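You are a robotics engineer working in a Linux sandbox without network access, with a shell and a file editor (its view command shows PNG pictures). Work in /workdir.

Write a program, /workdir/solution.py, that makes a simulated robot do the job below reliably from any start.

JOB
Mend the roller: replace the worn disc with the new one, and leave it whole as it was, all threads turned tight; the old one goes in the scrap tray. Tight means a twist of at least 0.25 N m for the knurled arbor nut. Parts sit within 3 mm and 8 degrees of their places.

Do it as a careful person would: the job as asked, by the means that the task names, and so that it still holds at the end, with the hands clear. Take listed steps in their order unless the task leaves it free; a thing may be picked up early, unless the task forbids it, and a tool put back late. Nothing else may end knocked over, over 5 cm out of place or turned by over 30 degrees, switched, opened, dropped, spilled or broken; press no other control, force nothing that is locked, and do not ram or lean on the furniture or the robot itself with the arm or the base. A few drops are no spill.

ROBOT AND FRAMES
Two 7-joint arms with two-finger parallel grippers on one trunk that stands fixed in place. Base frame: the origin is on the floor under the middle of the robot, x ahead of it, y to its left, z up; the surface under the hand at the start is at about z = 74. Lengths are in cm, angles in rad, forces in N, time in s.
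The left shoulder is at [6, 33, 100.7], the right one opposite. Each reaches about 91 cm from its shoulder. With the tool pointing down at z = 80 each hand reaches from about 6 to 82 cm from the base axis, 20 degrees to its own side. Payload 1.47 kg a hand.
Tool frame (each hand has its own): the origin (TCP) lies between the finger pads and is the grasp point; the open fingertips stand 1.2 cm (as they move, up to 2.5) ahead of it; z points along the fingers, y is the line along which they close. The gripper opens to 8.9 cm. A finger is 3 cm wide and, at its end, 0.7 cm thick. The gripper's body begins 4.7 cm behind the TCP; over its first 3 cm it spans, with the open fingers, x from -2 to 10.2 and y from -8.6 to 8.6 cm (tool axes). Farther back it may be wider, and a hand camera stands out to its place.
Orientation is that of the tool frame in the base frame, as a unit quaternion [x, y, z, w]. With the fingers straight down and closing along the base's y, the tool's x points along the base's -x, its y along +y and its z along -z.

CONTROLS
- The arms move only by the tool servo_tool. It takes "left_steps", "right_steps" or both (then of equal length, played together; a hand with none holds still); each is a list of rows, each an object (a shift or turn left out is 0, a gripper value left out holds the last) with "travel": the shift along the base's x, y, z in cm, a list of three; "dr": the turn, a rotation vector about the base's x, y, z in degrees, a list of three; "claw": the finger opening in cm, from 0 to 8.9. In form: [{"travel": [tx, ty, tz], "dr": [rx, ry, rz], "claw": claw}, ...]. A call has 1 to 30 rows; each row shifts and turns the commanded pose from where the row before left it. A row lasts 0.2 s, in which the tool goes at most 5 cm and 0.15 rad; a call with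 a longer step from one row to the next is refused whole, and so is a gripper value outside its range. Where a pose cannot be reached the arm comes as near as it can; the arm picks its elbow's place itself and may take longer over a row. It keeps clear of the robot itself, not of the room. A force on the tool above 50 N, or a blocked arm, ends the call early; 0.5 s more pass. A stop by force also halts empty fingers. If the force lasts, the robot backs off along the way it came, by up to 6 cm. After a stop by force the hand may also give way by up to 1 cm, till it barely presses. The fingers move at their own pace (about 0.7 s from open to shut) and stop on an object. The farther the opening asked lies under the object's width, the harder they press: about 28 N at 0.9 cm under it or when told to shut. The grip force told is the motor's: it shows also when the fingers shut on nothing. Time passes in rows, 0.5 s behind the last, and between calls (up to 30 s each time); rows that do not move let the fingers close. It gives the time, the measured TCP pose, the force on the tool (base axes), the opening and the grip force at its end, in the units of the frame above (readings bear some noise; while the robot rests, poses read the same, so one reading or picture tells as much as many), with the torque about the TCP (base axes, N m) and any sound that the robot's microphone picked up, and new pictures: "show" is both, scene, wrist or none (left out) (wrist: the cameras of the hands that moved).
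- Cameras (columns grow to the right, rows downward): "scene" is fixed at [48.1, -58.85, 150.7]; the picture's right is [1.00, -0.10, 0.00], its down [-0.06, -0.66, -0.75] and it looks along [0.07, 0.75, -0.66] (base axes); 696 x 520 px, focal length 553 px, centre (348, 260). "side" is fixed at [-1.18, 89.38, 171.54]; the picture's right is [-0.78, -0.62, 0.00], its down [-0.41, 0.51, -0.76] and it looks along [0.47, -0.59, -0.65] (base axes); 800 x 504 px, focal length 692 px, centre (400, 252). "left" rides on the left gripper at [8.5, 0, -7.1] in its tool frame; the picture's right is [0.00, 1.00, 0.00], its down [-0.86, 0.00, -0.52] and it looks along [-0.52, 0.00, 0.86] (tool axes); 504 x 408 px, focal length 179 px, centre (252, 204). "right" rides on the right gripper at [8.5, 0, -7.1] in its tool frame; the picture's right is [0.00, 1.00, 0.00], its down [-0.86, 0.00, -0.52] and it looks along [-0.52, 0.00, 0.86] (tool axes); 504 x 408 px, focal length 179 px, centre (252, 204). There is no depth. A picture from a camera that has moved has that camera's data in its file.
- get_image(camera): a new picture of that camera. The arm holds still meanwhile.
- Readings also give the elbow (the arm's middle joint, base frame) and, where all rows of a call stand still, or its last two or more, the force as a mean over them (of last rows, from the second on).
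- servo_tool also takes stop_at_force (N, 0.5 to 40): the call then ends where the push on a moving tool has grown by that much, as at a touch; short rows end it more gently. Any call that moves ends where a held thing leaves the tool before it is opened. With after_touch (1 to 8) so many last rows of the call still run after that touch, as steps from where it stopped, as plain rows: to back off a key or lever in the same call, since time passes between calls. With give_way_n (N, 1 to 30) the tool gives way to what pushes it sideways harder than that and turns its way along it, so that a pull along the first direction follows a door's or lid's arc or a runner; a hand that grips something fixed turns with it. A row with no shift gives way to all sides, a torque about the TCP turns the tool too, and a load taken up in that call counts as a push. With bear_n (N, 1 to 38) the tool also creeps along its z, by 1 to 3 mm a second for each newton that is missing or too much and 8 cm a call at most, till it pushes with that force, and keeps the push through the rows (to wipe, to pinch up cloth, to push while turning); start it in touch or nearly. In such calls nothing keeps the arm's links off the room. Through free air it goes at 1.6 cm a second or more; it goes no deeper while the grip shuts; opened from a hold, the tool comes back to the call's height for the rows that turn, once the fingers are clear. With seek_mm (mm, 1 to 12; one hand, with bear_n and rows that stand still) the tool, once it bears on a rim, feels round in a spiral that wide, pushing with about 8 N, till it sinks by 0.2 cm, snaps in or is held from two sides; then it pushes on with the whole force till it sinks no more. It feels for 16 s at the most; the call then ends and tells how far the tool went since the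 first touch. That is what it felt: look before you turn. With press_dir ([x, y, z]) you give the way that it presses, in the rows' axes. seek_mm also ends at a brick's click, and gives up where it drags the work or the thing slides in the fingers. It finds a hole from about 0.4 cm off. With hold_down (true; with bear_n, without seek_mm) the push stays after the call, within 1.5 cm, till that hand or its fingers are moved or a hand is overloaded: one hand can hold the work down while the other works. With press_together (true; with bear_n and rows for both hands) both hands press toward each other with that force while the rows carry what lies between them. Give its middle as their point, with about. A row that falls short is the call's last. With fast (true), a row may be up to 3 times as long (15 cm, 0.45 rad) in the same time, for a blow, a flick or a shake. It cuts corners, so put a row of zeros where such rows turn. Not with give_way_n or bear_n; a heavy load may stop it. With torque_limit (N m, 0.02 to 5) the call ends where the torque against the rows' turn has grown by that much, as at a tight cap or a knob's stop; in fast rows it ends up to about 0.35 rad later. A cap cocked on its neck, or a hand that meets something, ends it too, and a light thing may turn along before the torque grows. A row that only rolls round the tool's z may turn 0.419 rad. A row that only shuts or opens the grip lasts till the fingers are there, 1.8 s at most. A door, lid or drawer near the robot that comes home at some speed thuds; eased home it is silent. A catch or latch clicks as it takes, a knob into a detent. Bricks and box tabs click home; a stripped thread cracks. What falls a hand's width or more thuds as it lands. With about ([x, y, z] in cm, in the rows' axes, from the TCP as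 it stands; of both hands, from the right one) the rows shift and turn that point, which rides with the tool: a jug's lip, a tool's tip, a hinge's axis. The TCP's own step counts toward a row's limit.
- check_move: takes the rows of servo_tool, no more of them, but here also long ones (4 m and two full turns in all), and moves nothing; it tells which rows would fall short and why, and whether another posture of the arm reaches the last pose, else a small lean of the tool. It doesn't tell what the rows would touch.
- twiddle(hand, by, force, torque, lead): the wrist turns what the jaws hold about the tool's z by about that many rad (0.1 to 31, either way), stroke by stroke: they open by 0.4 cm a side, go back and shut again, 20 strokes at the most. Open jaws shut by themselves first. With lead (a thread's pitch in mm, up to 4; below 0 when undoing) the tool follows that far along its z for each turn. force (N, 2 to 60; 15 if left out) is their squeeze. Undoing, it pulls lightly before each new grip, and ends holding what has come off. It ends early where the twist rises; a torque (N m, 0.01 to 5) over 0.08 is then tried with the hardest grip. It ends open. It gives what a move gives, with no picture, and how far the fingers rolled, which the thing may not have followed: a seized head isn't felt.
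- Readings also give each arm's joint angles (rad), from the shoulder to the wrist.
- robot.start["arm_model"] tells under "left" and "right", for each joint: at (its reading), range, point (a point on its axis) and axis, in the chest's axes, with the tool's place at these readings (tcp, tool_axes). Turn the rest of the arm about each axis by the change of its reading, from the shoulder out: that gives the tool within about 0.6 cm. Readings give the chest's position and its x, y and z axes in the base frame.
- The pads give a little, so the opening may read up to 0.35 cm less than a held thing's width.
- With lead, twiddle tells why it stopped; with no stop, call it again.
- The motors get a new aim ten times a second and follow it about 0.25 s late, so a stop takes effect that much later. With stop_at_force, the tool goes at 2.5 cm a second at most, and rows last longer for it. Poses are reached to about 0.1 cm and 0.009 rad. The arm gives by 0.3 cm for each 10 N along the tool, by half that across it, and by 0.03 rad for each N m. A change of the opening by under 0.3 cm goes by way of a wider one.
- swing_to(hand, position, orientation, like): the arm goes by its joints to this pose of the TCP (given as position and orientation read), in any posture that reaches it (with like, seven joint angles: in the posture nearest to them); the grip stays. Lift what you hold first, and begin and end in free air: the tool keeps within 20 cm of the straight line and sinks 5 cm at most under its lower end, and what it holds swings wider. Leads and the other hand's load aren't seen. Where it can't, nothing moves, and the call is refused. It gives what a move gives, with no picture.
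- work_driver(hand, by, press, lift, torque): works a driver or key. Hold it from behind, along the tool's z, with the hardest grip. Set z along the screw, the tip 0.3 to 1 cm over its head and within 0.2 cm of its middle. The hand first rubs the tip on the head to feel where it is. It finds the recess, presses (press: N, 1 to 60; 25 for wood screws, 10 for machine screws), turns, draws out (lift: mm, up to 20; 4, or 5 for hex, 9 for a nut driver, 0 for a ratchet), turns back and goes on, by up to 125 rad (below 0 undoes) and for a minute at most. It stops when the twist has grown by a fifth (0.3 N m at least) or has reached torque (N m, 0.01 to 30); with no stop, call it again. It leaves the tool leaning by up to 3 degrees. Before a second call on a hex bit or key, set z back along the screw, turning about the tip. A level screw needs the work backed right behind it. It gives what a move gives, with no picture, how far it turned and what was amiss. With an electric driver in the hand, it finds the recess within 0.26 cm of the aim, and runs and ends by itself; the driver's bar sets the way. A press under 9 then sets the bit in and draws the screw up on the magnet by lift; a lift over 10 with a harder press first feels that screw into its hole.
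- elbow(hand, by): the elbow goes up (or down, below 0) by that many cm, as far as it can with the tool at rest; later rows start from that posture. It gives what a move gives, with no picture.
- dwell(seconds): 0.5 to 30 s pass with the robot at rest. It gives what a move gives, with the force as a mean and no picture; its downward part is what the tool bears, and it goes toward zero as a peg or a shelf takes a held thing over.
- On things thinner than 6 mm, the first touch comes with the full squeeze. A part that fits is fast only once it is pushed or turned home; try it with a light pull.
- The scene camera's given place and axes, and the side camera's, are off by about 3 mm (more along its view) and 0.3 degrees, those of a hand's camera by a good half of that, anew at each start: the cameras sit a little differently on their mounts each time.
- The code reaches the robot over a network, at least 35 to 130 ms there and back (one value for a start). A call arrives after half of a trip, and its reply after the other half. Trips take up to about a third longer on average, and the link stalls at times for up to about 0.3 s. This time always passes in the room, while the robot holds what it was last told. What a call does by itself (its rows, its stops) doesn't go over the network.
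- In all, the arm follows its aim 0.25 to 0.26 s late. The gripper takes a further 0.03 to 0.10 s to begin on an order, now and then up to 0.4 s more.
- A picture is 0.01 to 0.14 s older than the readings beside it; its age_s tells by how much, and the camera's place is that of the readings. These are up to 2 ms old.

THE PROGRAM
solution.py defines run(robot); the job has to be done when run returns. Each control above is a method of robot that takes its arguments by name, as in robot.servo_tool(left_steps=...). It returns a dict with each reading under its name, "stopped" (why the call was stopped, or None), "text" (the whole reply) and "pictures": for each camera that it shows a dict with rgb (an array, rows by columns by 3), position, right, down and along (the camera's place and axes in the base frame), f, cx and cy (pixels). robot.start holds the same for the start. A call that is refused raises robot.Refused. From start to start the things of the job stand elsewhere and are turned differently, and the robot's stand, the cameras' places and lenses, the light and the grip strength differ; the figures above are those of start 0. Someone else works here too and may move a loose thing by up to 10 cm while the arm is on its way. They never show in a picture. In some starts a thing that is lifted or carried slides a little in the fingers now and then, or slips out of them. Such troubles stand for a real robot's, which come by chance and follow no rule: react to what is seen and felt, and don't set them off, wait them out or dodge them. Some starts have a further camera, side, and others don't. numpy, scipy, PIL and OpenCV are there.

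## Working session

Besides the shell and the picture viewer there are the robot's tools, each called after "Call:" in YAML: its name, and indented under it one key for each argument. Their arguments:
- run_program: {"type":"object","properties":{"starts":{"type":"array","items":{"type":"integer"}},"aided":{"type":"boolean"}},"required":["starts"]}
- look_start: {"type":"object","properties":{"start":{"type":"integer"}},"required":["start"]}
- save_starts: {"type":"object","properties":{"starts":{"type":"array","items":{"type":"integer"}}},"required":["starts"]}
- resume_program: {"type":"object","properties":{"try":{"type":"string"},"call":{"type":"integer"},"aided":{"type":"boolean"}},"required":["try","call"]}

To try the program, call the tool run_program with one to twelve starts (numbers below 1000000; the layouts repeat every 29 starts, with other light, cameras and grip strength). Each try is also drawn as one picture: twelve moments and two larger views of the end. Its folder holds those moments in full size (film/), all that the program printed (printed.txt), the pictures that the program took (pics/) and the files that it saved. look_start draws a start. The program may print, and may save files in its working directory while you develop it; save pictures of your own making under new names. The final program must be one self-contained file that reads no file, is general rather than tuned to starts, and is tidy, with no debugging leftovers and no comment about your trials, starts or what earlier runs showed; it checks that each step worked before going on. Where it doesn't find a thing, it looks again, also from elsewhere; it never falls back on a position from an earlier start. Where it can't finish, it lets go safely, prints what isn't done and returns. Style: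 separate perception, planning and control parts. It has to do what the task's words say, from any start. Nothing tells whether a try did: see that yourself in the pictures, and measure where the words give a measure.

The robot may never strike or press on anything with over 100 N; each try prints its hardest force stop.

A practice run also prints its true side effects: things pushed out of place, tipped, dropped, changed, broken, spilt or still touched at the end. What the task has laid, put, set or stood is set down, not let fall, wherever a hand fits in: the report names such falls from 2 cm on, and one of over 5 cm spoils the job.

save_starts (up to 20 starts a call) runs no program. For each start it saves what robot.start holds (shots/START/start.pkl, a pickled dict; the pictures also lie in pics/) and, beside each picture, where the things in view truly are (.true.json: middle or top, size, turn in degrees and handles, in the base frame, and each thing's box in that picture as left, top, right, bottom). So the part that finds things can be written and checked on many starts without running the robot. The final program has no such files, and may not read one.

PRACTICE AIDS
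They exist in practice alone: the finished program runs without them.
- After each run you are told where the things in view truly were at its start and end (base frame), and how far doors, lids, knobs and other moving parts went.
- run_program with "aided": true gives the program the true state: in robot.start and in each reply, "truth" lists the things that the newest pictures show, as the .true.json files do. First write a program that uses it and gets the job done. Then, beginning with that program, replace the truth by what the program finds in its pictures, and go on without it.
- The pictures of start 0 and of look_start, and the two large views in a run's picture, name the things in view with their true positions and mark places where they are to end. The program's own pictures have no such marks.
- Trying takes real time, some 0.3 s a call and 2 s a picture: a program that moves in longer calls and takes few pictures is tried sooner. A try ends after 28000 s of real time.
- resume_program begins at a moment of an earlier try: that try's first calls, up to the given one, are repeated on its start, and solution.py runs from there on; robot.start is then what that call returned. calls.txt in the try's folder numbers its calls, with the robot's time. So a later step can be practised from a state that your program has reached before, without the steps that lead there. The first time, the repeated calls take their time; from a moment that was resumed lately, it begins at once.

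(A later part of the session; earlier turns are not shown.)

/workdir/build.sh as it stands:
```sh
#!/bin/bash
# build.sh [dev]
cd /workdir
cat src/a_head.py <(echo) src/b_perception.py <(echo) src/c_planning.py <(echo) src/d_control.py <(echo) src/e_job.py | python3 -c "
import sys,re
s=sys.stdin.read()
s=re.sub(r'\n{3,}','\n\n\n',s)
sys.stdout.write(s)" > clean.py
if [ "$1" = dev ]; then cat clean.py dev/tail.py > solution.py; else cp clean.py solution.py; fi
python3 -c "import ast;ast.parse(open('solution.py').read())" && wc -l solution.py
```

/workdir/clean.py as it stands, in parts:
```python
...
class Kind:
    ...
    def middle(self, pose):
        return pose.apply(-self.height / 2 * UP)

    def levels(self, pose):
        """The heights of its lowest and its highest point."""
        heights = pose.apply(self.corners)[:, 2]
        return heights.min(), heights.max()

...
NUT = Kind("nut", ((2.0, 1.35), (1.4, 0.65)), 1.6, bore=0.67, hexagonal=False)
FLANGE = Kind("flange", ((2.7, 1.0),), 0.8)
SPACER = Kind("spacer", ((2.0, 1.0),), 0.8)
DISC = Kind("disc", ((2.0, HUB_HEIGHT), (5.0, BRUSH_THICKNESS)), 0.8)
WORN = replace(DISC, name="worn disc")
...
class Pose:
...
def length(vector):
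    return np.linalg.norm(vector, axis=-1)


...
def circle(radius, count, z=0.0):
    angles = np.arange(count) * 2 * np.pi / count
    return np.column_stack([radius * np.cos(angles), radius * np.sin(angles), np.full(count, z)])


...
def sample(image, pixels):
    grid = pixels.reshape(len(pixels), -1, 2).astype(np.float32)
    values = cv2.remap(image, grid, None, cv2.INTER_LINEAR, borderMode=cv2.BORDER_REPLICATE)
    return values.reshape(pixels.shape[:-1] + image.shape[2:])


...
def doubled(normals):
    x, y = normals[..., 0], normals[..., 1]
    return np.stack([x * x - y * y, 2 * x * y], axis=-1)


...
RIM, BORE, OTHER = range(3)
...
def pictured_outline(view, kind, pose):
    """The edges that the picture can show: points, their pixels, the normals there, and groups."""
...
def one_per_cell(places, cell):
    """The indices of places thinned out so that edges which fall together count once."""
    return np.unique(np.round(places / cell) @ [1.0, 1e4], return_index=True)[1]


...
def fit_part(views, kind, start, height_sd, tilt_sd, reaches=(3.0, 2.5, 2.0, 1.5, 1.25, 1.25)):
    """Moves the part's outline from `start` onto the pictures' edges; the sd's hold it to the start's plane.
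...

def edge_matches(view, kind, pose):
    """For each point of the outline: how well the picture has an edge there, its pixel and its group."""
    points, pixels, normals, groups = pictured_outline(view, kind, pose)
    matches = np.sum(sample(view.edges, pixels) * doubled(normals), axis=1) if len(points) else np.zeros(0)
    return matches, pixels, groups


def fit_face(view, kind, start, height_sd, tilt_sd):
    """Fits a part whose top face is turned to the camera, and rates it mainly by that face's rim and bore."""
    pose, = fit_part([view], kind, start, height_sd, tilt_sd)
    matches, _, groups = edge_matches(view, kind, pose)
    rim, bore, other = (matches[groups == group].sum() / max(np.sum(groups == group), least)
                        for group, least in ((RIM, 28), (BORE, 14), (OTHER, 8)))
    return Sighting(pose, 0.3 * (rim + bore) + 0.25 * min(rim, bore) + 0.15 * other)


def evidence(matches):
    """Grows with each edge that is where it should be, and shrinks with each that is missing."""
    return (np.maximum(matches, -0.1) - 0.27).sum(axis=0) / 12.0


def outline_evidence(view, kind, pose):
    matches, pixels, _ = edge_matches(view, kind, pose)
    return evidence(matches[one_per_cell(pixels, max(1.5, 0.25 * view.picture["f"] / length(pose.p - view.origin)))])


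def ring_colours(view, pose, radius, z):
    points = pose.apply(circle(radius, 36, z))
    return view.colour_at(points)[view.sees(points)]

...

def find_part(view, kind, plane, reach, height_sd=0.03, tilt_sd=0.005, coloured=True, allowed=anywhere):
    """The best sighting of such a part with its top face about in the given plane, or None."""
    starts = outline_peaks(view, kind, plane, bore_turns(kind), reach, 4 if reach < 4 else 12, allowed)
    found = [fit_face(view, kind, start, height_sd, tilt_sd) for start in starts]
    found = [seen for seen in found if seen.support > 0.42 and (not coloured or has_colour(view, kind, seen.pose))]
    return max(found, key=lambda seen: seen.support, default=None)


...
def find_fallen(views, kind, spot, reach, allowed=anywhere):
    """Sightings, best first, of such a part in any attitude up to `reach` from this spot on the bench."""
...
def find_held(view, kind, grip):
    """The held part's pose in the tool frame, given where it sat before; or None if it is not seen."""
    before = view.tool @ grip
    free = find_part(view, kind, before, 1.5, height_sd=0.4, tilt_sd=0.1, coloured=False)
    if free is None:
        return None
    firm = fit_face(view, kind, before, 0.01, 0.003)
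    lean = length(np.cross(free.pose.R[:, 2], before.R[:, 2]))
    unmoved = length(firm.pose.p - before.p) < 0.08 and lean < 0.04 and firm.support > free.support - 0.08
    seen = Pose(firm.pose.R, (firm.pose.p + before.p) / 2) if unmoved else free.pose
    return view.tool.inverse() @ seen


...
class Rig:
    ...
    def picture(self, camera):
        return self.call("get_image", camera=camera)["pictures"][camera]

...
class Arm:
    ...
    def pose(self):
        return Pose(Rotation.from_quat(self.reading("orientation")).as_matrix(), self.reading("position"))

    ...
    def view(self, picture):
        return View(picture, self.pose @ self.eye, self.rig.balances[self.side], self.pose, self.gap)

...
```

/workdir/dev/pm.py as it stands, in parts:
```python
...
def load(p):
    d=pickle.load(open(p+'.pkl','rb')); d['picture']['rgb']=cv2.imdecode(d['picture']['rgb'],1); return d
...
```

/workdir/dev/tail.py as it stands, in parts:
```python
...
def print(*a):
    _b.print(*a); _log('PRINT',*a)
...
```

```bash
cd /workdir && grep -h -A22 '>> inspect' runs/020_start4/log.txt | head -30 | cut -c1-160; grep -c '>> inspect' runs/0{16,17,18,19,20}_*/log.txt | grep -v ':0'; python3 - <<'EOF'
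import sys; sys.path[:0]=['.','dev']
from pm import load
d=load('runs/020_start4/'+sorted(__import__('os').listdir('runs/020_start4'))[30][:-4])
for t in d['truth']: print(t)
EOF
```

```text
>> inspect disc [37.91, 13.35]
#84 t356 l 5r [-6.02, -6.97, -11.46] claw 8.9 g- -> p[37.04, 10.94, 87.4] h71.6 lean[-0.1, 0.1] F[-0.5, -0.8, 0.0] gap8.88 q7 1.8  
#85 t357 l dwell g- -> p[37.06, 10.95, 87.43] h71.4 lean[-0.1, 0.1] F[0.1, 0.0, -0.2] gap8.88 q7 1.8  
#86 image left
#87 t362 l 20r [-1.28, 3.71, 0.02] claw 8.9 g- -> p[35.83, 14.65, 87.42] h-31.6 lean[0.0, 0.1] F[-0.4, -0.3, 0.3] gap8.88 q7 -0.1  
#88 t363 l dwell g- -> p[35.84, 14.65, 87.41] h-31.5 lean[0.0, 0.1] F[0.6, 1.0, 0.4] gap8.88 q7 -0.1  
#89 image left
#90 t368 l 20r [3.83, 0.47, 0.04] claw 8.9 g- -> p[39.64, 15.13, 87.54] h-134.8 lean[0.0, 0.0] F[0.4, -0.2, 0.0] gap8.88 q7 -1.9  
#91 t369 l dwell g- -> p[39.63, 15.14, 87.53] h-134.7 lean[0.0, 0.0] F[-0.2, -0.2, -0.1] gap8.88 q7 -1.9  
#92 image left
     seen [([37.92, 13.47, 75.05], 1, np.float64(4.4)), ([37.92, 13.47, 75.05], 1, np.float64(4.37)), ([37.92, 13.45, 75.07], 2, np.float64(4.36))]  TRUE [37.9,
     found on the bench [37.92, 13.47, 75.05] 0  TRUE [37.9, 13.5, 75.1] tilt 0
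>> take_off spacer
#93 t379 l 23r [11.84, 7.87, 11.42] claw 5.4 g- -> p[51.55, 23.01, 98.93] h-12.6 lean[-0.1, -0.2] F[-0.3, 0.4, -0.4] gap5.37 q7 -0.0  
#94 t384 l 20r [-0.08, 0.0, -9.53] g5.0 -> p[51.57, 22.95, 89.38] h-12.6 lean[0.2, -0.0] F[-0.3, -1.1, -0.4] gap5.37 q7 -0.0  
#95 t385 l 3r [-0.1, 0.06, 0.02] g5.0 -> p[51.5, 23.05, 89.38] h-12.1 lean[0.2, -0.0] F[-0.2, -0.4, -0.8] gap5.37 q7 0.0  
#96 t386 l 1r [0.0, 0.0, 0.0] claw 2.6 g- -> p[51.5, 23.02, 89.39] h-12.1 lean[-0.1, 0.5] F[-0.4, 0.2, -0.1] gap4.03 q7 0.0  
#97 t388 l 7r [0.0, 0.0, 2.0] g8.0 -> p[51.49, 23.01, 91.41] h-12.1 lean[-0.1, 0.5] F[0.0, 0.4, -0.4] gap4.03 q7 0.0  
#98 t390 l 7r [0.0, 0.0, 2.0] g8.0 -> p[51.49, 23.02, 93.45] h-12.1 lean[-0.1, 0.4] F[-0.6, -0.3, -0.8] gap4.03 q7 0.0  
#99 t392 l 7r [0.0, 0.0, 2.0] g8.0 -> p[51.51, 23.06, 95.46] h-12.1 lean[-0.1, 0.4] F[-0.6, 0.0, -0.3] gap4.03 q7 0.0  
#100 t393 l 2r [0.0, 0.0, 0.52] g8.0 -> p[51.45, 23.06, 96.03] h-12.1 lean[-0.1, 0.4] F[-0.3, 0.9, 0.9] gap4.03 q7 0.0  
#101 t394 l dwell g- -> p[51.46, 23.06, 96.0] h-12.1 lean[-0.1, 0.5] F[0.8, 0.0, 0.1] gap4.03 q7 0.0  
#102 image left
--
>> inspect worn disc [48.22, -0.71]
#135 t464 l 4r [-0.1, -2.69, -11.55] claw 8.9 g- -> p[47.25, -2.94, 87.38] h64.9 lean[-0.2, -0.1] F[-0.3, -0.4, 0.3] gap8.89 q7 1.9  
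#136 t465 l dwell g- -> p[47.26, -2.94, 87.42] h64.9 lean[-0.2, -0.1] F[-0.1, 0.3, -0.3] gap8.89 q7 1.9  
#137 image left
#138 t470 l 20r [-0.99, 3.79, 0.03] claw 8.9 g- -> p[46.21, 0.86, 87.53] h-38.6 lean[-0.1, -0.2] F[1.2, 0.3, 0.5] gap8.89 q7 0.1  
#139 t471 l dwell g- -> p[46.24, 0.87, 87.51] h-38.5 lean[-0.1, -0.2] F[0.3, 0.0, -0.2] gap8.89 q7 0.1  
runs/019_start11/log.txt:1
runs/019_start13/log.txt:1
runs/020_start0/log.txt:16
runs/020_start14/log.txt:35
runs/020_start16/log.txt:10
runs/020_start17/log.txt:12
runs/020_start2/log.txt:6
runs/020_start3/log.txt:36
runs/020_start4/log.txt:5
runs/020_start5/log.txt:23
runs/020_start7/log.txt:19
runs/020_start9/log.txt:7
{'name': 'disc', 'centre': [51.5, 23.0, 79.3], 'size': [10.0, 10.0, 2.2], 'yaw': -90.0, 'tilt': 0, 'foot_top_z': [78.2, 80.4]}
{'name': 'disc', 'centre': [51.5, 23.0, 82.5], 'size': [10.0, 10.0, 2.2], 'yaw': -90.0, 'tilt': 0, 'foot_top_z': [81.4, 83.6]}
{'name': 'spacer', 'centre': [51.5, 23.0, 84.1], 'size': [4.0, 4.0, 1.0], 'yaw': -90.0, 'tilt': 0, 'foot_top_z': [83.6, 84.6]}
{'name': 'disc', 'centre': [47.4, 41.9, 75.1], 'size': [10.0, 10.0, 2.2], 'yaw': 147.0, 'tilt': 0, 'foot_top_z': [74.0, 76.2]}
{'name': 'disc', 'centre': [37.9, 13.5, 75.1], 'size': [10.0, 10.0, 2.2], 'yaw': -103.0, 'tilt': 0, 'foot_top_z': [74.0, 76.2]}
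{'name': 'roller flange', 'centre': [37.5, 32.4, 74.5], 'size': [5.4, 5.4, 1.0], 'yaw': -66.0, 'tilt': 0, 'foot_top_z': [74.0, 75.0]}
{'name': 'knurled arbor nut', 'centre': [35.5, 21.9, 75.0], 'size': [4.0, 3.8, 2.0], 'yaw': 27.0, 'tilt': 0, 'foot_top_z': [74.0, 76.0]}
{'name': 'worn disc', 'centre': [46.5, -0.1, 75.5], 'size': [10.0, 10.0, 2.2], 'yaw': -86.0, 'tilt': 0, 'foot_top_z': [74.4, 76.6]}
{'name': 'scrap', 'top': [46.0, 0.2, 74.4], 'size': [15.2, 15.2], 'yaw': -116.0}
{'name': 'scrap tray', 'centre': [46.0, 0.2, 75.7], 'size': [16.0, 16.0, 3.5], 'yaw': -116.0, 'tilt': 0, 'foot_top_z': [74.0, 77.5]}
```

```bash
cd /workdir && export OMP_NUM_THREADS=1 OPENBLAS_NUM_THREADS=1 && cat > dev/t_insp.py <<'EOF'
"""rerun find_fallen on all logged close inspections; saves sightings with truth"""
import sys,glob,re,pickle,time,numpy as np
sys.path[:0]=['.','dev']
from pm import load
import clean as S
from clean import *
from t_reg import view
from multiprocessing import Pool
K={k.name:k for k in (NUT,FLANGE,SPACER,DISC,WORN)}
TN={'nut':'knurled arbor nut','flange':'roller flange'}
def cases(pats):
    for pat in pats:
      for d in sorted(glob.glob('runs/%s*'%pat)):
        L=open(d+'/log.txt').read().split('\n')
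        for i,l in enumerate(L):
            m=re.match(r'>> inspect (.*) \[(.*), (.*)\]',l)
            if not m: continue
            ps=[]
            for q in L[i+1:i+40]:
                if q.startswith('>>') or q.startswith('PRINT') or q.startswith('     seen'): break
                n=re.match(r'#(\d+) image',q)
                if n: ps.append('%s/p%03d'%(d,int(n.group(1))))
            if len(ps)==3: yield m.group(1),np.array([float(m.group(2)),float(m.group(3))]),ps
def truth(ds,name,xy):
    o=[t for d in ds[::-1] for t in (d['truth'] or []) if t['name']==TN.get(name,name)]
    return min(o,key=lambda t:length(np.array(t['centre'][:2])-xy)) if o else None
def work(c):
    name,xy,ps=c; ds=[load(p) for p in ps]; vs=[view(S,d) for d in ds]
    f=find_fallen(vs,K[name],np.append(xy,73.95),3.0)
    return name,xy,ps,truth(ds,name,xy),[(s.pose.R,s.pose.p,s.support) for s in f]
if __name__=='__main__':
    cs=list(cases(sys.argv[2:])); t=time.time()
    with Pool(2) as p: r=p.map(work,cs,4)
    pickle.dump(r,open(sys.argv[1],'wb')); print(len(r),time.time()-t)
EOF
python3 dev/t_insp.py dev/insp1.pkl 019 020
```

```text
171 376.92681884765625
```

```bash
cd /workdir && export OMP_NUM_THREADS=1 OPENBLAS_NUM_THREADS=1 && cat > dev/t_feat.py <<'EOF'
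import sys,pickle,numpy as np
sys.path[:0]=['.','dev']
from pm import load
import clean as S
from clean import *
from t_reg import view
from t_insp import K
np.set_printoptions(precision=2,suppress=True,linewidth=220)
R=pickle.load(open(sys.argv[1],'rb'))
n=0
for name,xy,ps,t,f in R:
    k=K[name]
    near=t is not None and length(np.array(t['centre'][:2])-xy)<3.5 and t['centre'][2]<80
    if not near: continue
    print(ps[0][5:],name,t['centre'],t['tilt'],t['foot_top_z'])
    shown=[]
    for Rm,p,s in f[:8]:
        q=Pose(Rm,p); m=k.middle(q)
        if any(length(m-a)<0.3 and abs(q.tilt-b)<0.1 for a,b in shown): continue
        shown.append((m,q.tilt))
        if len(shown)<=3: print('      ',m-t['centre'],round(np.degrees(q.tilt)),'sup %.2f low %.2f'%(s,k.levels(q)[0]))
EOF
python3 dev/t_feat.py dev/insp1.pkl
```

```text
019_start11/p152 disc [55.6, 32.2, 75.1] 0 [74.0, 76.2]
       [-0.07 -0.04 -0.42] 2 sup 3.92 low 73.38
019_start13/p069 flange [53.6, 21.3, 74.5] 0 [74.0, 75.0]
       [ 0.02 -0.08  0.2 ] 0 sup 3.41 low 74.19
       [ 0.5  -0.13  0.97] 24 sup 1.24 low 73.91
       [ 1.13 -0.41  1.66] 47 sup -0.03 low 73.84
020_start0/p053 nut [48.0, 29.8, 75.0] 0 [74.0, 76.0]
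       [-0.04 -0.04  0.03] 0 sup 3.20 low 74.03
020_start0/p157 worn disc [57.1, 0.9, 75.1] 180 [74.0, 76.2]
       [-0.09  0.05  0.14] 180 sup 4.05 low 74.13
020_start0/p188 worn disc [58.8, 0.9, 75.1] 180 [74.0, 76.2]
       [-0.07 -0.01  0.13] 179 sup 3.99 low 74.09
020_start0/p212 worn disc [58.8, 0.9, 75.1] 180 [74.0, 76.2]
       [-0.05 -0.04  0.13] 179 sup 4.01 low 74.11
020_start0/p273 worn disc [58.8, 0.9, 75.1] 180 [74.0, 76.2]
       [-0.06 -0.01  0.13] 179 sup 3.95 low 74.10
020_start0/p297 worn disc [58.8, 0.9, 75.1] 180 [74.0, 76.2]
       [-0.04 -0.    0.16] 180 sup 4.10 low 74.15
020_start0/p384 worn disc [60.4, 0.7, 75.1] 180 [74.0, 76.2]
       [-0.05 -0.01  0.13] 179 sup 4.00 low 74.09
020_start0/p410 worn disc [60.4, 0.7, 75.1] 180 [74.0, 76.2]
       [-0.03 -0.02  0.11] 180 sup 4.00 low 74.09
020_start0/p442 worn disc [61.6, 0.8, 75.1] 180 [74.0, 76.2]
       [-0.06 -0.06  0.11] 180 sup 3.96 low 74.10
020_start16/p188 disc [63.0, 23.9, 75.1] 180 [74.0, 76.2]
       [-0.06  0.01 -0.55] 180 sup 2.03 low 73.43
       [-0.35 -0.15 -0.67] 164 sup 1.73 low 72.83
020_start16/p216 disc [64.1, 22.6, 75.1] 180 [74.0, 76.2]
       [-0.03 -0.02 -0.56] 179 sup 2.22 low 73.42
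020_start16/p247 disc [65.1, 21.3, 75.1] 180 [74.0, 76.2]
       [-0.01  0.03 -0.51] 179 sup 2.56 low 73.45
020_start16/p281 disc [66.0, 20.8, 75.1] 180 [74.0, 76.2]
       [-0.11 -0.02 -0.5 ] 179 sup 2.14 low 73.45
       [-0.17 -0.24 -0.75] 173 sup 1.35 low 73.00
       [-0.08  0.25 -0.7 ] 179 sup 1.23 low 73.26
020_start16/p313 disc [66.7, 22.1, 75.1] 180 [74.0, 76.2]
       [-0.11 -0.01 -0.48] 179 sup 2.14 low 73.50
020_start16/p338 disc [66.7, 22.1, 75.1] 180 [74.0, 76.2]
       [-0.1   0.01 -0.45] 179 sup 1.98 low 73.52
020_start16/p364 disc [66.7, 22.1, 75.1] 180 [74.0, 76.2]
       [-0.11 -0.01 -0.51] 180 sup 2.17 low 73.48
020_start16/p396 disc [67.7, 20.8, 75.1] 180 [74.0, 76.2]
       [-0.07 -0.06 -0.5 ] 179 sup 2.06 low 73.48
020_start16/p441 disc [67.7, 20.8, 75.1] 180 [74.0, 76.2]
       [-0.07 -0.02 -0.49] 179 sup 2.23 low 73.49
020_start17/p088 disc [40.0, 7.6, 75.1] 0 [74.0, 76.2]
       [-0.04 -0.03 -0.06] 1 sup 5.08 low 73.85
       [0.17 0.17 0.1 ] 1 sup 3.00 low 73.97
       [-0.06 -0.06 -0.22] 179 sup 1.68 low 73.75
020_start17/p138 worn disc [61.9, 2.1, 75.5] 0 [74.4, 76.6]
       [-0.02  0.05  0.21] 1 sup 6.38 low 74.53
       [ 0.18 -0.08 -0.11] 167 sup 2.13 low 73.87
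020_start17/p165 worn disc [61.5, 2.1, 75.5] 0 [74.4, 76.6]
       [0.   0.08 0.21] 1 sup 6.04 low 74.54
020_start17/p227 disc [59.6, 31.0, 75.8] 9 [73.7, 78.0]
       [ 0.02 -0.04  0.03] 10 sup 4.62 low 73.86
       [ 0.5  -0.25 -0.44] 21 sup 3.28 low 72.55
       [-0.3  -0.19  0.03] 149 sup 1.97 low 73.17
020_start17/p256 disc [58.5, 36.0, 75.1] 0 [74.0, 76.2]
       [-0.    0.04 -0.02] 2 sup 4.62 low 73.82
       [-0.04 -0.01 -0.61] 179 sup 1.73 low 73.38
020_start17/p283 disc [58.1, 39.5, 75.1] 180 [74.0, 76.2]
       [ 0.03  0.03 -0.1 ] 179 sup 2.71 low 73.87
020_start17/p303 disc [58.1, 39.5, 75.1] 180 [74.0, 76.2]
       [ 0.03  0.02 -0.09] 179 sup 2.80 low 73.88
020_start17/p323 disc [58.1, 39.5, 75.1] 180 [74.0, 76.2]
       [ 0.03  0.01 -0.07] 179 sup 2.63 low 73.90
020_start17/p349 disc [59.1, 37.7, 75.1] 180 [74.0, 76.2]
       [-0.05  0.03 -0.11] 180 sup 2.65 low 73.88
020_start17/p370 disc [59.1, 37.7, 75.1] 180 [74.0, 76.2]
       [ 0.01  0.05 -0.11] 180 sup 2.93 low 73.87
020_start17/p395 disc [59.6, 36.7, 75.1] 180 [74.0, 76.2]
       [ 0.04 -0.06 -0.13] 179 sup 2.87 low 73.85
020_start17/p415 disc [59.6, 36.7, 75.1] 180 [74.0, 76.2]
       [ 0.06 -0.07 -0.11] 179 sup 3.00 low 73.86
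020_start2/p055 nut [51.8, 12.4, 75.0] 0 [74.0, 76.0]
       [ 0.   -0.04 -0.44] 2 sup 3.78 low 73.52
       [ 0.12  0.36 -0.58] 4 sup 2.54 low 73.33
       [0.09 0.02 0.61] 174 sup 2.26 low 74.40
020_start2/p158 worn disc [63.9, -10.1, 75.5] 180 [74.4, 76.6]
       [0.01 0.02 0.18] 179 sup 4.08 low 74.55
020_start2/p190 disc [63.8, 31.6, 75.1] 0 [74.0, 76.2]
       [-0.02 -0.06 -0.47] 2 sup 4.48 low 73.36
       [-0.08 -0.17 -0.72] 173 sup 1.51 low 73.04
       [-0.39 -0.22 -0.95] 166 sup 1.50 low 72.60
020_start2/p221 disc [66.5, 28.1, 75.1] 0 [74.0, 76.2]
       [-0.02 -0.02 -0.42] 2 sup 4.46 low 73.43
       [ 0.03 -0.3   0.47] 13 sup 3.29 low 73.38
       [ 0.01  0.01 -0.74] 177 sup 1.62 low 73.15
020_start2/p490 spacer [68.1, 20.1, 75.2] 158 [74.0, 76.4]
       [ 0.02  0.33 -0.4 ] 20 sup 2.89 low 73.64
       [-0.26 -0.2  -0.56] 14 sup 2.84 low 73.67
       [ 0.71  1.05 -1.44] 85 sup 0.48 low 71.74
020_start2/p530 spacer [60.5, 29.2, 74.5] 180 [74.0, 75.0]
       [-0.04  0.01 -0.2 ] 1 sup 4.46 low 73.76
       [-0.22 -1.33 -0.91] 90 sup -0.10 low 71.61
       [-1.37  0.44 -0.02] 88 sup -0.15 low 72.48
020_start4/p086 disc [37.9, 13.5, 75.1] 0 [74.0, 76.2]
       [ 0.02 -0.05 -0.02] 2 sup 4.43 low 73.81
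020_start4/p137 worn disc [48.4, -0.5, 75.5] 0 [74.4, 76.6]
       [-0.03 -0.01  0.16] 0 sup 6.03 low 74.56
020_start4/p195 disc [48.1, 38.8, 75.1] 0 [74.0, 76.2]
       [-0.02 -0.03 -0.01] 2 sup 4.25 low 73.84
       [-0.03 -0.02 -0.05] 178 sup 1.18 low 73.89
020_start4/p228 disc [57.4, 46.5, 75.1] 0 [74.0, 76.2]
       [0.02 0.01 0.02] 1 sup 4.44 low 73.91
020_start4/p286 spacer [37.3, 36.5, 75.1] 18 [73.8, 76.4]
       [ 0.03 -0.03  0.07] 18 sup 4.30 low 74.08
       [ 0.08 -1.08  1.42] 59 sup -0.01 low 74.55
       [ 1.67 -0.21 -0.38] 98 sup -0.12 low 72.68
020_start5/p054 nut [49.6, 0.1, 75.0] 0 [74.0, 76.0]
       [-0.03 -0.01 -0.02] 1 sup 3.21 low 73.97
       [-0.55  0.06 -0.74] 21 sup 1.97 low 72.82
020_start5/p173 disc [43.5, 16.2, 75.1] 180 [74.0, 76.2]
       [ 0.02  0.05 -0.34] 179 sup 2.55 low 73.65
020_start5/p199 disc [45.2, 15.4, 75.1] 180 [74.0, 76.2]
       [-0.    0.04 -0.34] 180 sup 2.65 low 73.64
020_start5/p212 disc [60.1, 28.9, 75.1] 0 [74.0, 76.2]
       [-0.   -0.01 -0.22] 1 sup 4.14 low 73.71
       [-0.17 -0.18 -0.73] 165 sup 1.84 low 72.78
       [-0.   -0.01 -0.77] 177 sup 1.67 low 73.11
020_start5/p238 disc [46.9, 14.5, 75.1] 180 [74.0, 76.2]
       [ 0.   -0.04 -0.34] 179 sup 2.52 low 73.64
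020_start5/p251 disc [60.1, 28.9, 75.1] 0 [74.0, 76.2]
       [-0.   -0.03 -0.24] 1 sup 4.20 low 73.64
       [ 0.04  0.02 -0.79] 178 sup 1.64 low 73.15
       [-0.22  0.05 -1.14] 170 sup 1.35 low 72.52
020_start5/p295 disc [48.3, 13.6, 75.1] 180 [74.0, 76.2]
       [-0.04  0.06 -0.34] 179 sup 2.57 low 73.64
020_start5/p330 disc [49.4, 12.4, 75.1] 180 [74.0, 76.2]
       [-0.06 -0.01 -0.34] 180 sup 2.57 low 73.65
020_start5/p381 disc [50.1, 10.9, 75.1] 180 [74.0, 76.2]
       [ 0.01  0.03 -0.33] 180 sup 2.62 low 73.66
020_start5/p418 disc [50.7, 9.7, 75.1] 180 [74.0, 76.2]
       [-0.04  0.05 -0.34] 180 sup 2.65 low 73.65
020_start5/p451 disc [60.1, 28.9, 75.1] 0 [74.0, 76.2]
       [ 0.01 -0.02 -0.17] 1 sup 3.87 low 73.74
       [-0.01  0.02 -0.86] 177 sup 1.61 low 73.04
       [-0.2   0.14 -1.17] 173 sup 1.47 low 72.60
020_start5/p464 disc [51.1, 11.6, 75.1] 180 [74.0, 76.2]
       [ 0.01 -0.01 -0.37] 180 sup 2.64 low 73.62
020_start5/p508 disc [60.1, 28.9, 75.1] 0 [74.0, 76.2]
       [-0.06 -0.05 -0.36] 2 sup 3.89 low 73.50
       [-0.1  -0.02 -0.73] 176 sup 1.26 low 73.14
       [-0.16 -0.93  1.21] 10 sup 0.93 low 74.33
020_start5/p540 disc [51.1, 11.6, 75.1] 180 [74.0, 76.2]
       [-0.01  0.01 -0.33] 180 sup 2.66 low 73.67
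020_start5/p555 disc [60.1, 28.9, 75.1] 0 [74.0, 76.2]
       [-0.04 -0.07 -0.36] 1 sup 4.03 low 73.56
       [-0.09 -0.13 -0.83] 176 sup 1.40 low 73.02
       [-0.21 -0.34 -1.47] 175 sup 1.12 low 72.38
020_start5/p570 disc [60.1, 28.9, 75.1] 0 [74.0, 76.2]
       [-0.03  0.01 -0.2 ] 1 sup 3.79 low 73.68
       [ 0.01  0.02 -0.83] 177 sup 1.64 low 73.06
       [-0.26  0.49 -0.11] 150 sup 1.62 low 72.39
020_start5/p590 disc [60.1, 28.9, 75.1] 0 [74.0, 76.2]
       [-0.02 -0.04 -0.28] 2 sup 3.81 low 73.59
       [-0.06  0.   -0.8 ] 177 sup 1.22 low 73.11
       [ 0.24 -0.44  0.35] 162 sup 0.87 low 73.80
020_start5/p602 disc [60.1, 28.9, 75.1] 0 [74.0, 76.2]
       [-0.05 -0.06 -0.2 ] 3 sup 3.94 low 73.54
       [-0.03 -0.09 -0.8 ] 177 sup 1.60 low 73.08
       [-0.08 -0.34 -1.18] 178 sup 1.25 low 72.77
020_start7/p055 nut [54.0, -3.0, 75.0] 0 [74.0, 76.0]
       [ 0.04  0.02 -0.05] 1 sup 3.86 low 73.92
       [ 0.06 -0.01  0.63] 179 sup 2.42 low 74.59
       [0.05 0.11 0.53] 161 sup 2.24 low 73.94
020_start7/p102 flange [42.6, 5.7, 74.5] 0 [74.0, 75.0]
       [-0.02  0.01  0.26] 0 sup 3.41 low 74.24
       [ 0.05  0.47 -0.22] 29 sup 0.69 low 72.54
       [-0.53 -0.56  1.58] 44 sup 0.17 low 73.84
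020_start7/p165 disc [19.8, 17.2, 73.9] 180 [72.8, 75.0]
       [-0.05  0.04 -0.1 ] 180 sup 2.46 low 72.69
020_start7/p186 disc [19.9, 17.2, 73.9] 180 [72.8, 75.0]
       [-0.08  0.02 -0.02] 180 sup 2.53 low 72.76
020_start7/p207 disc [19.9, 17.2, 73.9] 180 [72.8, 75.0]
       [-0.03  0.02 -0.08] 180 sup 2.45 low 72.72
020_start7/p232 disc [19.2, 18.0, 73.9] 180 [72.8, 75.0]
       [-0.06  0.04 -0.05] 179 sup 2.91 low 72.73
       [-0.22  0.09 -0.41] 2 sup 2.32 low 72.25
020_start7/p276 disc [19.2, 18.1, 73.9] 180 [72.8, 75.0]
       [-0.01 -0.03 -0.07] 180 sup 2.77 low 72.72
020_start7/p310 disc [19.3, 18.1, 73.9] 180 [72.8, 75.0]
       [-0.08 -0.03 -0.06] 180 sup 2.70 low 72.73
020_start7/p354 disc [19.3, 18.1, 73.9] 180 [72.8, 75.0]
       [-0.03 -0.01 -0.05] 180 sup 2.88 low 72.73
       [-0.19  0.02 -0.25] 3 sup 2.07 low 72.28
       [-0.36 -0.07 -0.85] 173 sup 2.07 low 71.73
020_start7/p398 disc [19.4, 18.1, 73.9] 180 [72.8, 75.0]
       [-0.09 -0.01 -0.08] 180 sup 2.75 low 72.71
       [-0.14  0.01 -0.42] 2 sup 1.98 low 72.17
```

```bash
cd /workdir && python3 dev/pm.py pics/inv1.png 420 3 runs/020_start16/p188:63,23.9,76,7 runs/020_start17/p283:58.1,39.5,76,7 runs/020_start5/p173:43.5,16.2,76,7 runs/020_start0/p157:57.1,0.9,76,7 runs/020_start17/p256:58.5,36,76,7 runs/020_start2/p490:68.1,20.1,75,6
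```

```text
(no output)
```

View /workdir/pics/inv1.png

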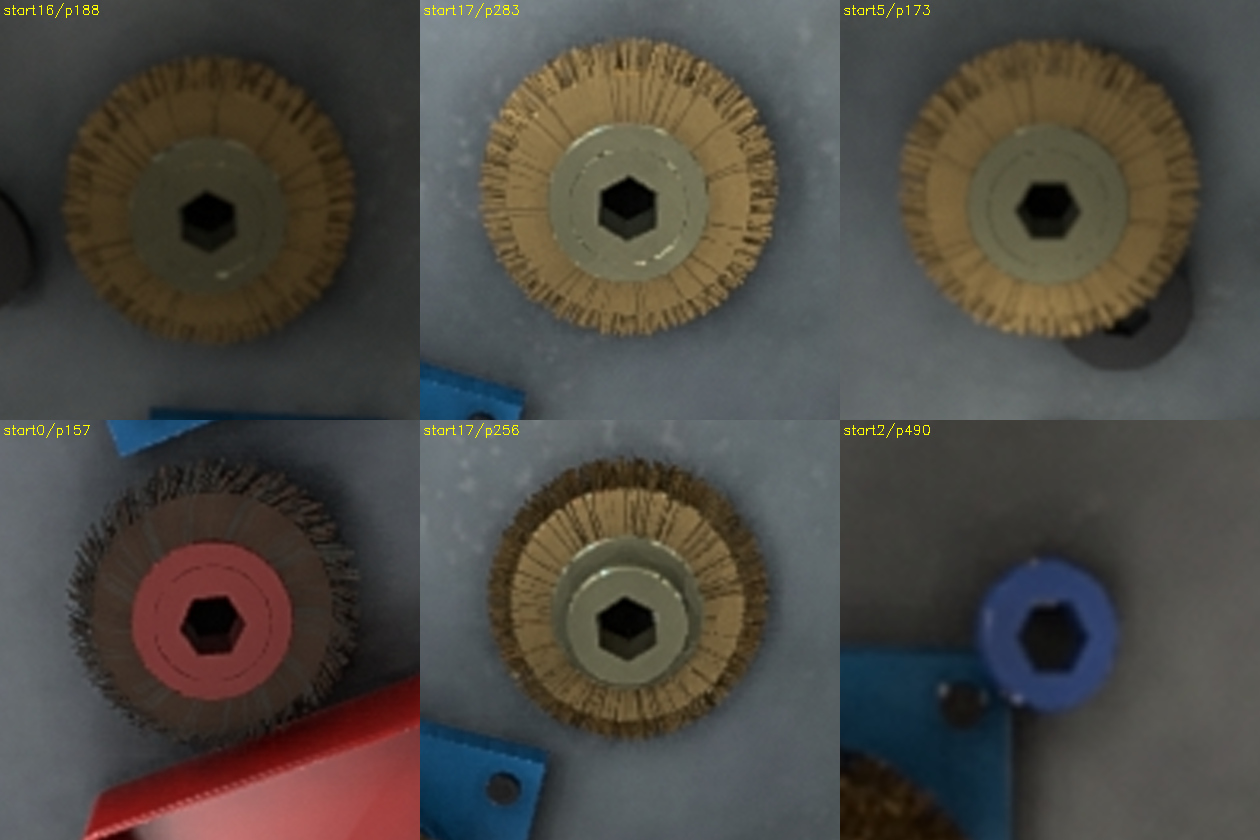

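```bash
cd /workdir && export OMP_NUM_THREADS=1 OPENBLAS_NUM_THREADS=1 && cat > dev/t_feat2.py <<'EOF'
import sys,pickle,numpy as np
sys.path[:0]=['.','dev']
from pm import load
import clean as S
from clean import *
from t_reg import view
from t_insp import K,TN
np.set_printoptions(precision=2,suppress=True,linewidth=220)
R=pickle.load(open(sys.argv[1],'rb'))
def feats(vs,k,q):
    poses=fit_part(vs,k,q,0.01,0.003,(1.5,1.25))
    iso=[];bore=[];tot=[];cnt=[]
    for v,p in zip(vs,poses):
        pts,px,nr,g=pictured_outline(v,k,p)
        if len(pts)==0: iso.append(0);bore.append(0);tot.append(0);continue
        m=np.sum(sample(v.edges,px)*doubled(nr),axis=1)
        keep=one_per_cell(px,max(1.5,0.25*v.picture['f']/length(p.p-v.origin)))
        m,nr,g=m[keep],nr[keep],g[keep]
        e=(np.maximum(m,-0.1)-0.27)/12
        d=doubled(nr)
        angs=np.arange(12)*np.pi/6
        best=max(e[d@np.array([np.cos(a),np.sin(a)])>0.77].sum() for a in angs)
        tot.append(e.sum()); iso.append(e.sum()-best); bore.append(e[g==BORE].sum())
    return np.mean(tot),np.mean(iso),np.min(tot),np.mean(bore)
rows=[]
for name,xy,ps,t,f in R:
    k=K[name]; ds=[load(p) for p in ps]; vs=[view(S,d) for d in ds]
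    ts=[t for d in ds for t in d['truth'] if t['name']==TN.get(name,name)]
    shown=[]
    for Rm,p,s in f:
        if s<0: continue
        q=Pose(Rm,p); m=k.middle(q)
        if any(length(m-a)<0.3 and abs(q.tilt-b)<0.1 for a,b in shown): continue
        shown.append((m,q.tilt))
        dist=min([length(m-t['centre']) for t in ts],default=99)
        tt=min(ts,key=lambda t:length(m-t['centre']))['tilt'] if ts else 0
        dt=abs(np.degrees(q.tilt)-tt)
        if k.reversible: dt=min(dt,abs(180-np.degrees(q.tilt)-tt))
        lab='true' if dist<0.7 and dt<10 else 'near' if dist<3 else 'junk'
        rows.append((lab,name,ps[0][9:],m,np.degrees(q.tilt),k.levels(q)[0],s,*feats(vs,k,q)))
pickle.dump(rows,open('dev/feat.pkl','wb'))
EOF
python3 dev/t_feat2.py dev/insp1.pkl; cat > dev/t_feat3.py <<'EOF'
import pickle,numpy as np
np.set_printoptions(precision=1,suppress=True,linewidth=220)
rows=pickle.load(open('dev/feat.pkl','rb'))
for name in ('nut','flange','spacer','disc','worn disc'):
    T=np.array([r[6:] for r in rows if r[0]=='true' and r[1]==name])
    print(name,'true',len(T),'min',T.min(0).round(2),'med',np.median(T,0).round(2))
    J=[r for r in rows if r[0]=='junk' and r[1]==name]
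    P=[r for r in J if 73.3<r[5]<74.6 or 75<r[5]<76]
    print('  junk',len(J),'plausible',len(P))
    for r in sorted(J,key=lambda r:-r[8])[:8]: print('     ',r[2],r[3],'tilt %.0f low %.1f sup %.2f tot %.2f iso %.2f min %.2f bore %.2f'%r[4:])
EOF
python3 dev/t_feat3.py
```

```text
nut true 6 min [ 2.2  1.5  1.  -0.5  0.1] med [3.2 2.8 2.  1.6 0.7]
  junk 302 plausible 74
      start3/p213 [ 81.5 -11.3  76.4] tilt 36 low 74.8 sup 1.19 tot 1.19 iso 0.54 min 0.94 bore 0.02
      start3/p213 [81.6 -9.9 75.1] tilt 20 low 73.7 sup 0.66 tot 0.77 iso 0.19 min -0.18 bore -0.03
      start14/p144 [ 65.8 -17.3  78.6] tilt 50 low 76.8 sup 1.03 tot 1.00 iso 0.17 min 0.62 bore 0.20
      start3/p213 [ 80.4 -10.5  78. ] tilt 52 low 76.2 sup 0.67 tot 0.78 iso 0.14 min 0.14 bore -0.01
      start3/p137 [ 80.2 -11.2  77.4] tilt 61 low 75.4 sup 0.93 tot 0.74 iso 0.13 min 0.08 bore 0.03
      start3/p213 [ 80.6 -10.6  73.3] tilt 124 low 71.1 sup 1.87 tot 1.82 iso 0.11 min 1.17 bore 0.26
      start3/p213 [ 81.6 -11.9  76.5] tilt 24 low 75.0 sup 0.66 tot 0.44 iso 0.08 min -0.07 bore -0.31
      start3/p137 [ 81.8 -10.6  75. ] tilt 47 low 73.3 sup 0.53 tot 0.51 iso 0.08 min -0.05 bore 0.02
flange true 2 min [3.4 3.3 2.3 2.9 0.8] med [3.4 3.4 2.3 3.  0.9]
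  junk 0 plausible 0
spacer true 4 min [2.8 2.3 1.4 0.3 0.6] med [3.6 2.9 2.  1.4 0.9]
  junk 2 plausible 1
      start2/p490 [69.1 17.8 77.3] tilt 87 low 75.3 sup 0.23 tot 0.20 iso -0.21 min -0.08 bore 0.11
      start2/p490 [67.5 17.  75.2] tilt 94 low 73.1 sup 0.14 tot 0.09 iso -0.29 min -0.25 bore 0.00
disc true 55 min [ 2.   0.7  0.2 -0.8  0.5] med [2.8 2.7 1.8 2.3 1.5]
  junk 50 plausible 31
      start4/p195 [45.7 37.5 76.8] tilt 116 low 72.3 sup 0.13 tot 0.25 iso -0.04 min -0.25 bore 0.19
      start2/p190 [62.4 32.1 78.3] tilt 119 low 73.9 sup 0.28 tot 0.25 iso -0.08 min 0.05 bore -0.12
      start5/p251 [57.9 28.9 77.5] tilt 125 low 73.3 sup 0.43 tot 0.43 iso -0.08 min 0.01 bore 0.18
      start5/p451 [58.  28.9 77.8] tilt 124 low 73.6 sup 0.43 tot 0.40 iso -0.09 min -0.15 bore 0.21
      start4/p086 [38.5 11.7 78.4] tilt 118 low 74.0 sup 0.09 tot 0.23 iso -0.11 min 0.00 bore 0.04
      start16/p422 [69.  18.4 78.7] tilt 120 low 74.4 sup 0.33 tot 0.30 iso -0.11 min 0.20 bore -0.02
      start5/p349 [61.9 25.7 77.3] tilt 111 low 72.6 sup 0.36 tot 0.23 iso -0.13 min -0.19 bore 0.02
      start5/p508 [60.7 27.4 79.3] tilt 118 low 74.9 sup 0.11 tot 0.21 iso -0.14 min 0.02 bore 0.14
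worn disc true 12 min [4.  3.9 2.8 3.7 1.5] med [4.  4.  2.9 4.  1.6]
  junk 42 plausible 16
      start0/p237 [60.6 -4.4 78. ] tilt 90 low 73.0 sup 1.35 tot 1.67 iso -0.12 min 0.27 bore 0.01
      start0/p326 [56.2 -4.5 76.2] tilt 95 low 71.2 sup 1.54 tot 1.40 iso -0.18 min -0.16 bore -0.08
      start0/p237 [60.8 -4.4 77.3] tilt 95 low 72.3 sup 1.59 tot 1.72 iso -0.19 min 0.41 bore 0.03
      start0/p336 [61.5 -4.2 76.2] tilt 98 low 71.3 sup 1.03 tot 0.82 iso -0.20 min -0.17 bore 0.04
      start0/p357 [60.1 -4.3 76.1] tilt 95 low 71.1 sup 1.26 tot 0.94 iso -0.21 min -0.13 bore -0.01
      start0/p336 [60.7 -3.7 80.3] tilt 98 low 75.3 sup 0.32 tot 0.19 iso -0.22 min -0.33 bore 0.23
      start0/p336 [60.2 -4.3 76. ] tilt 96 low 71.0 sup 1.05 tot 0.86 iso -0.22 min -0.40 bore -0.07
      start0/p336 [59.6 -4.4 75.8] tilt 95 low 70.9 sup 1.35 tot 0.83 iso -0.23 min -0.26 bore -0.11
```

```bash
cd /workdir && cat dev/t_fall.py && cat dev/t_far.py && ls runs | awk -F_ '{print $1}' | uniq -c | tr '\n' ' '
```

```text
import sys,glob,time,pickle,numpy as np
sys.path[:0]=['.','dev']
from pm import load
from t_reg import view
import clean as S
from multiprocessing import Pool
K={k.name:k for k in (S.NUT,S.FLANGE,S.SPACER,S.DISC,S.WORN)}
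def cases():
    for f in sorted(glob.glob('runs/018_*/drop*.pk')):
        d=pickle.load(open(f,'rb')); d['dir']=f.rsplit('/',1)[0]
        if np.hypot(*(np.array(d['truth']['centre'][:2])-d['arbor'][:2]))>2 and '%s/p%03d'%(d['dir'].split('start')[1],d['shots'][2]) not in ('11/p235','15/p255','4/p247','9/p060'): yield d
def err(k,s,t):
    tl=np.degrees(s.pose.tilt); tt=t['tilt']
    if k.reversible: tl,tt=min(tl,180-tl),min(tt,180-tt)
    return k.middle(s.pose)-t['centre'],tl-tt
def close(d):
    S.cv2.setNumThreads(1)
    k=K[d['kind']]; t=d['truth']; vs=[view(S,load('%s/p%03d'%(d['dir'],n))) for n in d['shots'][1:]]
    t0=time.time(); spot=np.array([*t['centre'][:2],74.0])+[0.5,-0.4,0]
    f=S.find_fallen(vs,k,spot,3.0); name='%s/p%03d %s tilt %d'%(d['dir'][5:],d['shots'][2],k.name,t['tilt'])
    if not f: return False,k.name,np.nan,np.nan,name+' NONE'
    e,dt=err(k,f[0],t); ok=S.length(e)<0.3 and abs(dt)<5
    wrong=[s.support for s in f if S.length(err(k,s,t)[0])>0.5 or abs(err(k,s,t)[1])>15]
    w=max(wrong,default=-1)
    return ok,k.name,f[0].support,w,name+' e %s dt %.1f sup %.2f wrong %.2f  %.1fs'%(e.round(2),dt,f[0].support,w,time.time()-t0)
if __name__=='__main__':
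    with Pool(2) as p: r=p.map(close,list(cases()))
    for ok,k,s,w,txt in r:
        if not ok or s-w<0.5 or s<2: print(ok,txt)
    for k in K:
        s=np.array([(x[2],x[3]) for x in r if x[1]==k and x[0]]); print(k,len(s),sum(x[1]==k for x in r),'sup',np.percentile(s[:,0],[0,10,50,100]).round(2),'wrong',np.percentile(s[:,1],[50,90,100]).round(2))
import sys; sys.path[:0]=['.','dev']
from t_fall import *
from t_open import layout
from functools import lru_cache
@lru_cache(None)
def lay(run):
    j,L,views,around=layout(run); sp=L.parts[0]
    L.open_map=S.open_bench(L.grid,views+around,[(L.arbor[:2],10.5),(sp.pose.p[:2],7),(L.tray.p[:2],14)]); return L
def far(d):
    S.cv2.setNumThreads(1)
    k=K[d['kind']]; t=d['truth']; v=view(S,load('%s/p%03d'%(d['dir'],d['shots'][0]))); c=np.array(t['centre']); L=lay(d['dir']); G=L.grid
    name='%s/p%03d %s tilt %d ra %.0f dist %.0f'%(d['dir'][5:],d['shots'][0],k.name,t['tilt'],S.length(c[:2]-d['arbor'][:2]),S.length(c-v.origin))
    oth=[q['centre'][:2] for q in load('%s/p%03d'%(d['dir'],d['shots'][0]))['truth'] if 'centre' in q and S.length(np.array(q['centre'])-c)>0.5 and (k.name in('nut','flange') or q['name']==t['name']) and 'scrap' not in q['name']]
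    oth=np.array(oth+[d['arbor'][:2]])
    base=(S.length(G.xy[...,None,:]-oth).min(-1)>2.5)&(L.open_map>0.5)&(S.length(G.xy-d['arbor'][:2])>5)
    share=G.ring_mean(G.marks(v,S.is_bench,0.0).astype(np.float32),k.extent+1,k.extent+2.5)
    nook=(S.length(G.xy-d['arbor'][:2])<10.5)|(S.length(G.xy-d['tray'][1][:2])<11)
    out=[]; t0=time.time(); lone=share>0.8
    for m in (lone,((share>0.3)|nook)&~lone):
        m=(m&base).astype(np.float32)
        f=S.find_fallen([v],k,np.array([*v.origin[:2],74.0]),35.0,lambda P:G.value(m,P)>0.5)
        good=[s for s in f if S.length(k.middle(s.pose)[:2]-c[:2])<2.0 and s.support>-5]; bad=[s for s in f if S.length(k.middle(s.pose)[:2]-c[:2])>=2.0]
        g=good[0].support if good else -9; b=bad[0].support if bad else -9; out+=[g,b]
        name+=' | good %.2f bad %.2f at %s'%(g,b,bad and (k.middle(bad[0].pose)-d['arbor']*[1,1,0]).round(0).tolist())
    return k.name,out,bool(v.sees(c[None])[0]),name+' share %.2f %.0fs'%(G.value(share,c[None,:2])[0],time.time()-t0)
if __name__=='__main__':
    with Pool(2) as p: r=p.map(far,list(cases()))
    pickle.dump(r,open('/tmp/far.pk','wb'))
    for k,(g1,b1,g2,b2),seen,txt in r:
        if max(g1,g2)<2.0 or max(b1,b2)>max(g1,g2)-0.5: print('' if seen else 'UNSEEN',txt)
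    for k in K:
        s=np.array([x[1] for x in r if x[0]==k]); print(k,len(s),'bad lone',np.percentile(s[:,1],[50,90,100]).round(2),'bad nook',np.percentile(s[:,3],[50,90,100]).round(2))
      1 004       1 005       1 006       1 007       1 008       1 009       1 010       1 013       4 014      12 015       3 016       4 017      12 018       4 019      10 020      10 021 
```

```bash
cd /workdir && export OMP_NUM_THREADS=1 OPENBLAS_NUM_THREADS=1 && cp -r src old/src3 && cp clean.py old/clean3.py && python3 - <<'EOF'
import re
p='src/b_perception.py'; s=open(p).read()
s=s.replace('''def edge_matches(view, kind, pose):
    """For each point of the outline: how well the picture has an edge there, its pixel and its group."""
    points, pixels, normals, groups = pictured_outline(view, kind, pose)
    matches = np.sum(sample(view.edges, pixels) * doubled(normals), axis=1) if len(points) else np.zeros(0)
    return matches, pixels, groups
''','''def edge_matches(view, pixels, normals):
    """How well the picture has an edge of that direction at each of these pixels."""
    return np.sum(sample(view.edges, pixels) * doubled(normals), axis=1) if len(pixels) else np.zeros(0)
''')
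s=s.replace('''    matches, _, groups = edge_matches(view, kind, pose)
    rim, bore''','''    _, pixels, normals, groups = pictured_outline(view, kind, pose)
    matches = edge_matches(view, pixels, normals)
    rim, bore''')
s=s.replace('''def outline_evidence(view, kind, pose):
    matches, pixels, _ = edge_matches(view, kind, pose)
    return evidence(matches[one_per_cell(pixels, max(1.5, 0.25 * view.picture["f"] / length(pose.p - view.origin)))])
''','''def outline_evidence(view, kind, pose):
    """The evidence for an outline, less that from its best direction, which any straight edge could give."""
    _, pixels, normals, _ = pictured_outline(view, kind, pose)
    kept = one_per_cell(pixels, max(1.5, 0.25 * view.picture["f"] / length(pose.p - view.origin)))
    matches = edge_matches(view, pixels[kept], normals[kept])
    aligned = circle(1.0, 12)[:, :2] @ doubled(normals[kept]).T > 0.77
    return evidence(matches) - max(evidence(matches[these]) for these in aligned)
''')
s=s.replace('''def find_part(view, kind, plane, reach, height_sd=0.03,''','''def find_part(view, kind, plane, reach, height_sd=0.003,''')
s=s.replace("firm = fit_face(view, kind, before, 0.01, 0.003)","firm = fit_face(view, kind, before, 0.003, 0.003)")
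open(p,'w').write(s)
EOF
./build.sh && sed -i 's/if not ok or s-w<0.5 or s<2/if not ok or s-w<0.3 or s<1.3/' dev/t_fall.py && time python3 dev/t_fall.py
```

```text
1905 solution.py
True 018_start0/p278 spacer tilt 90 e [-0.02  0.08 -0.2 ] dt -2.1 sup 0.19 wrong -0.11  2.2s
True 018_start10/p322 spacer tilt 90 e [-0.01 -0.04 -0.17] dt -0.5 sup 0.22 wrong -0.19  2.3s
False 018_start11/p345 disc tilt 0 e [-0.04 -0.01 -0.43] dt 0.3 sup 2.92 wrong 0.23  5.3s
False 018_start11/p373 disc tilt 0 e [-0.1   0.01 -0.45] dt 0.1 sup 2.87 wrong 1.74  5.2s
False 018_start2/p059 nut tilt 180 e [-0.11 -0.   -0.32] dt -2.6 sup 3.59 wrong 2.28  4.5s
False 018_start2/p159 disc tilt 0 e [-0.04 -0.03 -0.43] dt 0.7 sup 3.01 wrong 0.59  4.6s
False 018_start2/p365 disc tilt 0 e [-0.06  0.03 -0.45] dt 0.5 sup 2.88 wrong 1.10  5.2s
False 018_start2/p393 disc tilt 0 e [-0.1   0.01 -0.42] dt 0.9 sup 3.02 wrong 2.23  4.3s
False 018_start2/p421 disc tilt 0 e [-0.09 -0.   -0.41] dt 0.8 sup 2.78 wrong 0.61  4.7s
True 018_start3/p051 nut tilt 90 e [ 0.14 -0.09 -0.23] dt -0.1 sup 0.35 wrong -0.10  4.9s
False 018_start3/p178 disc tilt 180 e [-0.04 -0.06 -0.35] dt -1.0 sup 1.96 wrong 1.39  4.3s
False 018_start4/p108 flange tilt 180 e [0.03 0.03 0.52] dt 5.1 sup 1.79 wrong 1.79  2.0s
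True 018_start5/p081 nut tilt 90 e [-0.09 -0.03 -0.22] dt -2.1 sup 0.10 wrong -0.00  4.9s
True 018_start8/p052 nut tilt 90 e [ 0.08 -0.05 -0.  ] dt -0.7 sup 0.35 wrong -0.01  4.9s
nut 16 17 sup [0.1  0.35 2.45 3.93] wrong [1.02 2.41 2.45]
flange 21 22 sup [2.26 2.38 2.62 3.09] wrong [0.04 0.72 1.03]
spacer 20 20 sup [0.19 1.77 3.21 3.55] wrong [-0.1   1.19  2.32]
disc 23 30 sup [1.97 2.69 2.95 4.1 ] wrong [0.71 1.5  2.57]
worn disc 16 16 sup [2.76 3.09 3.73 3.95] wrong [0.98 1.27 1.6 ]
real	3m35.142s
user	6m39.901s
sys	0m6.173s
```

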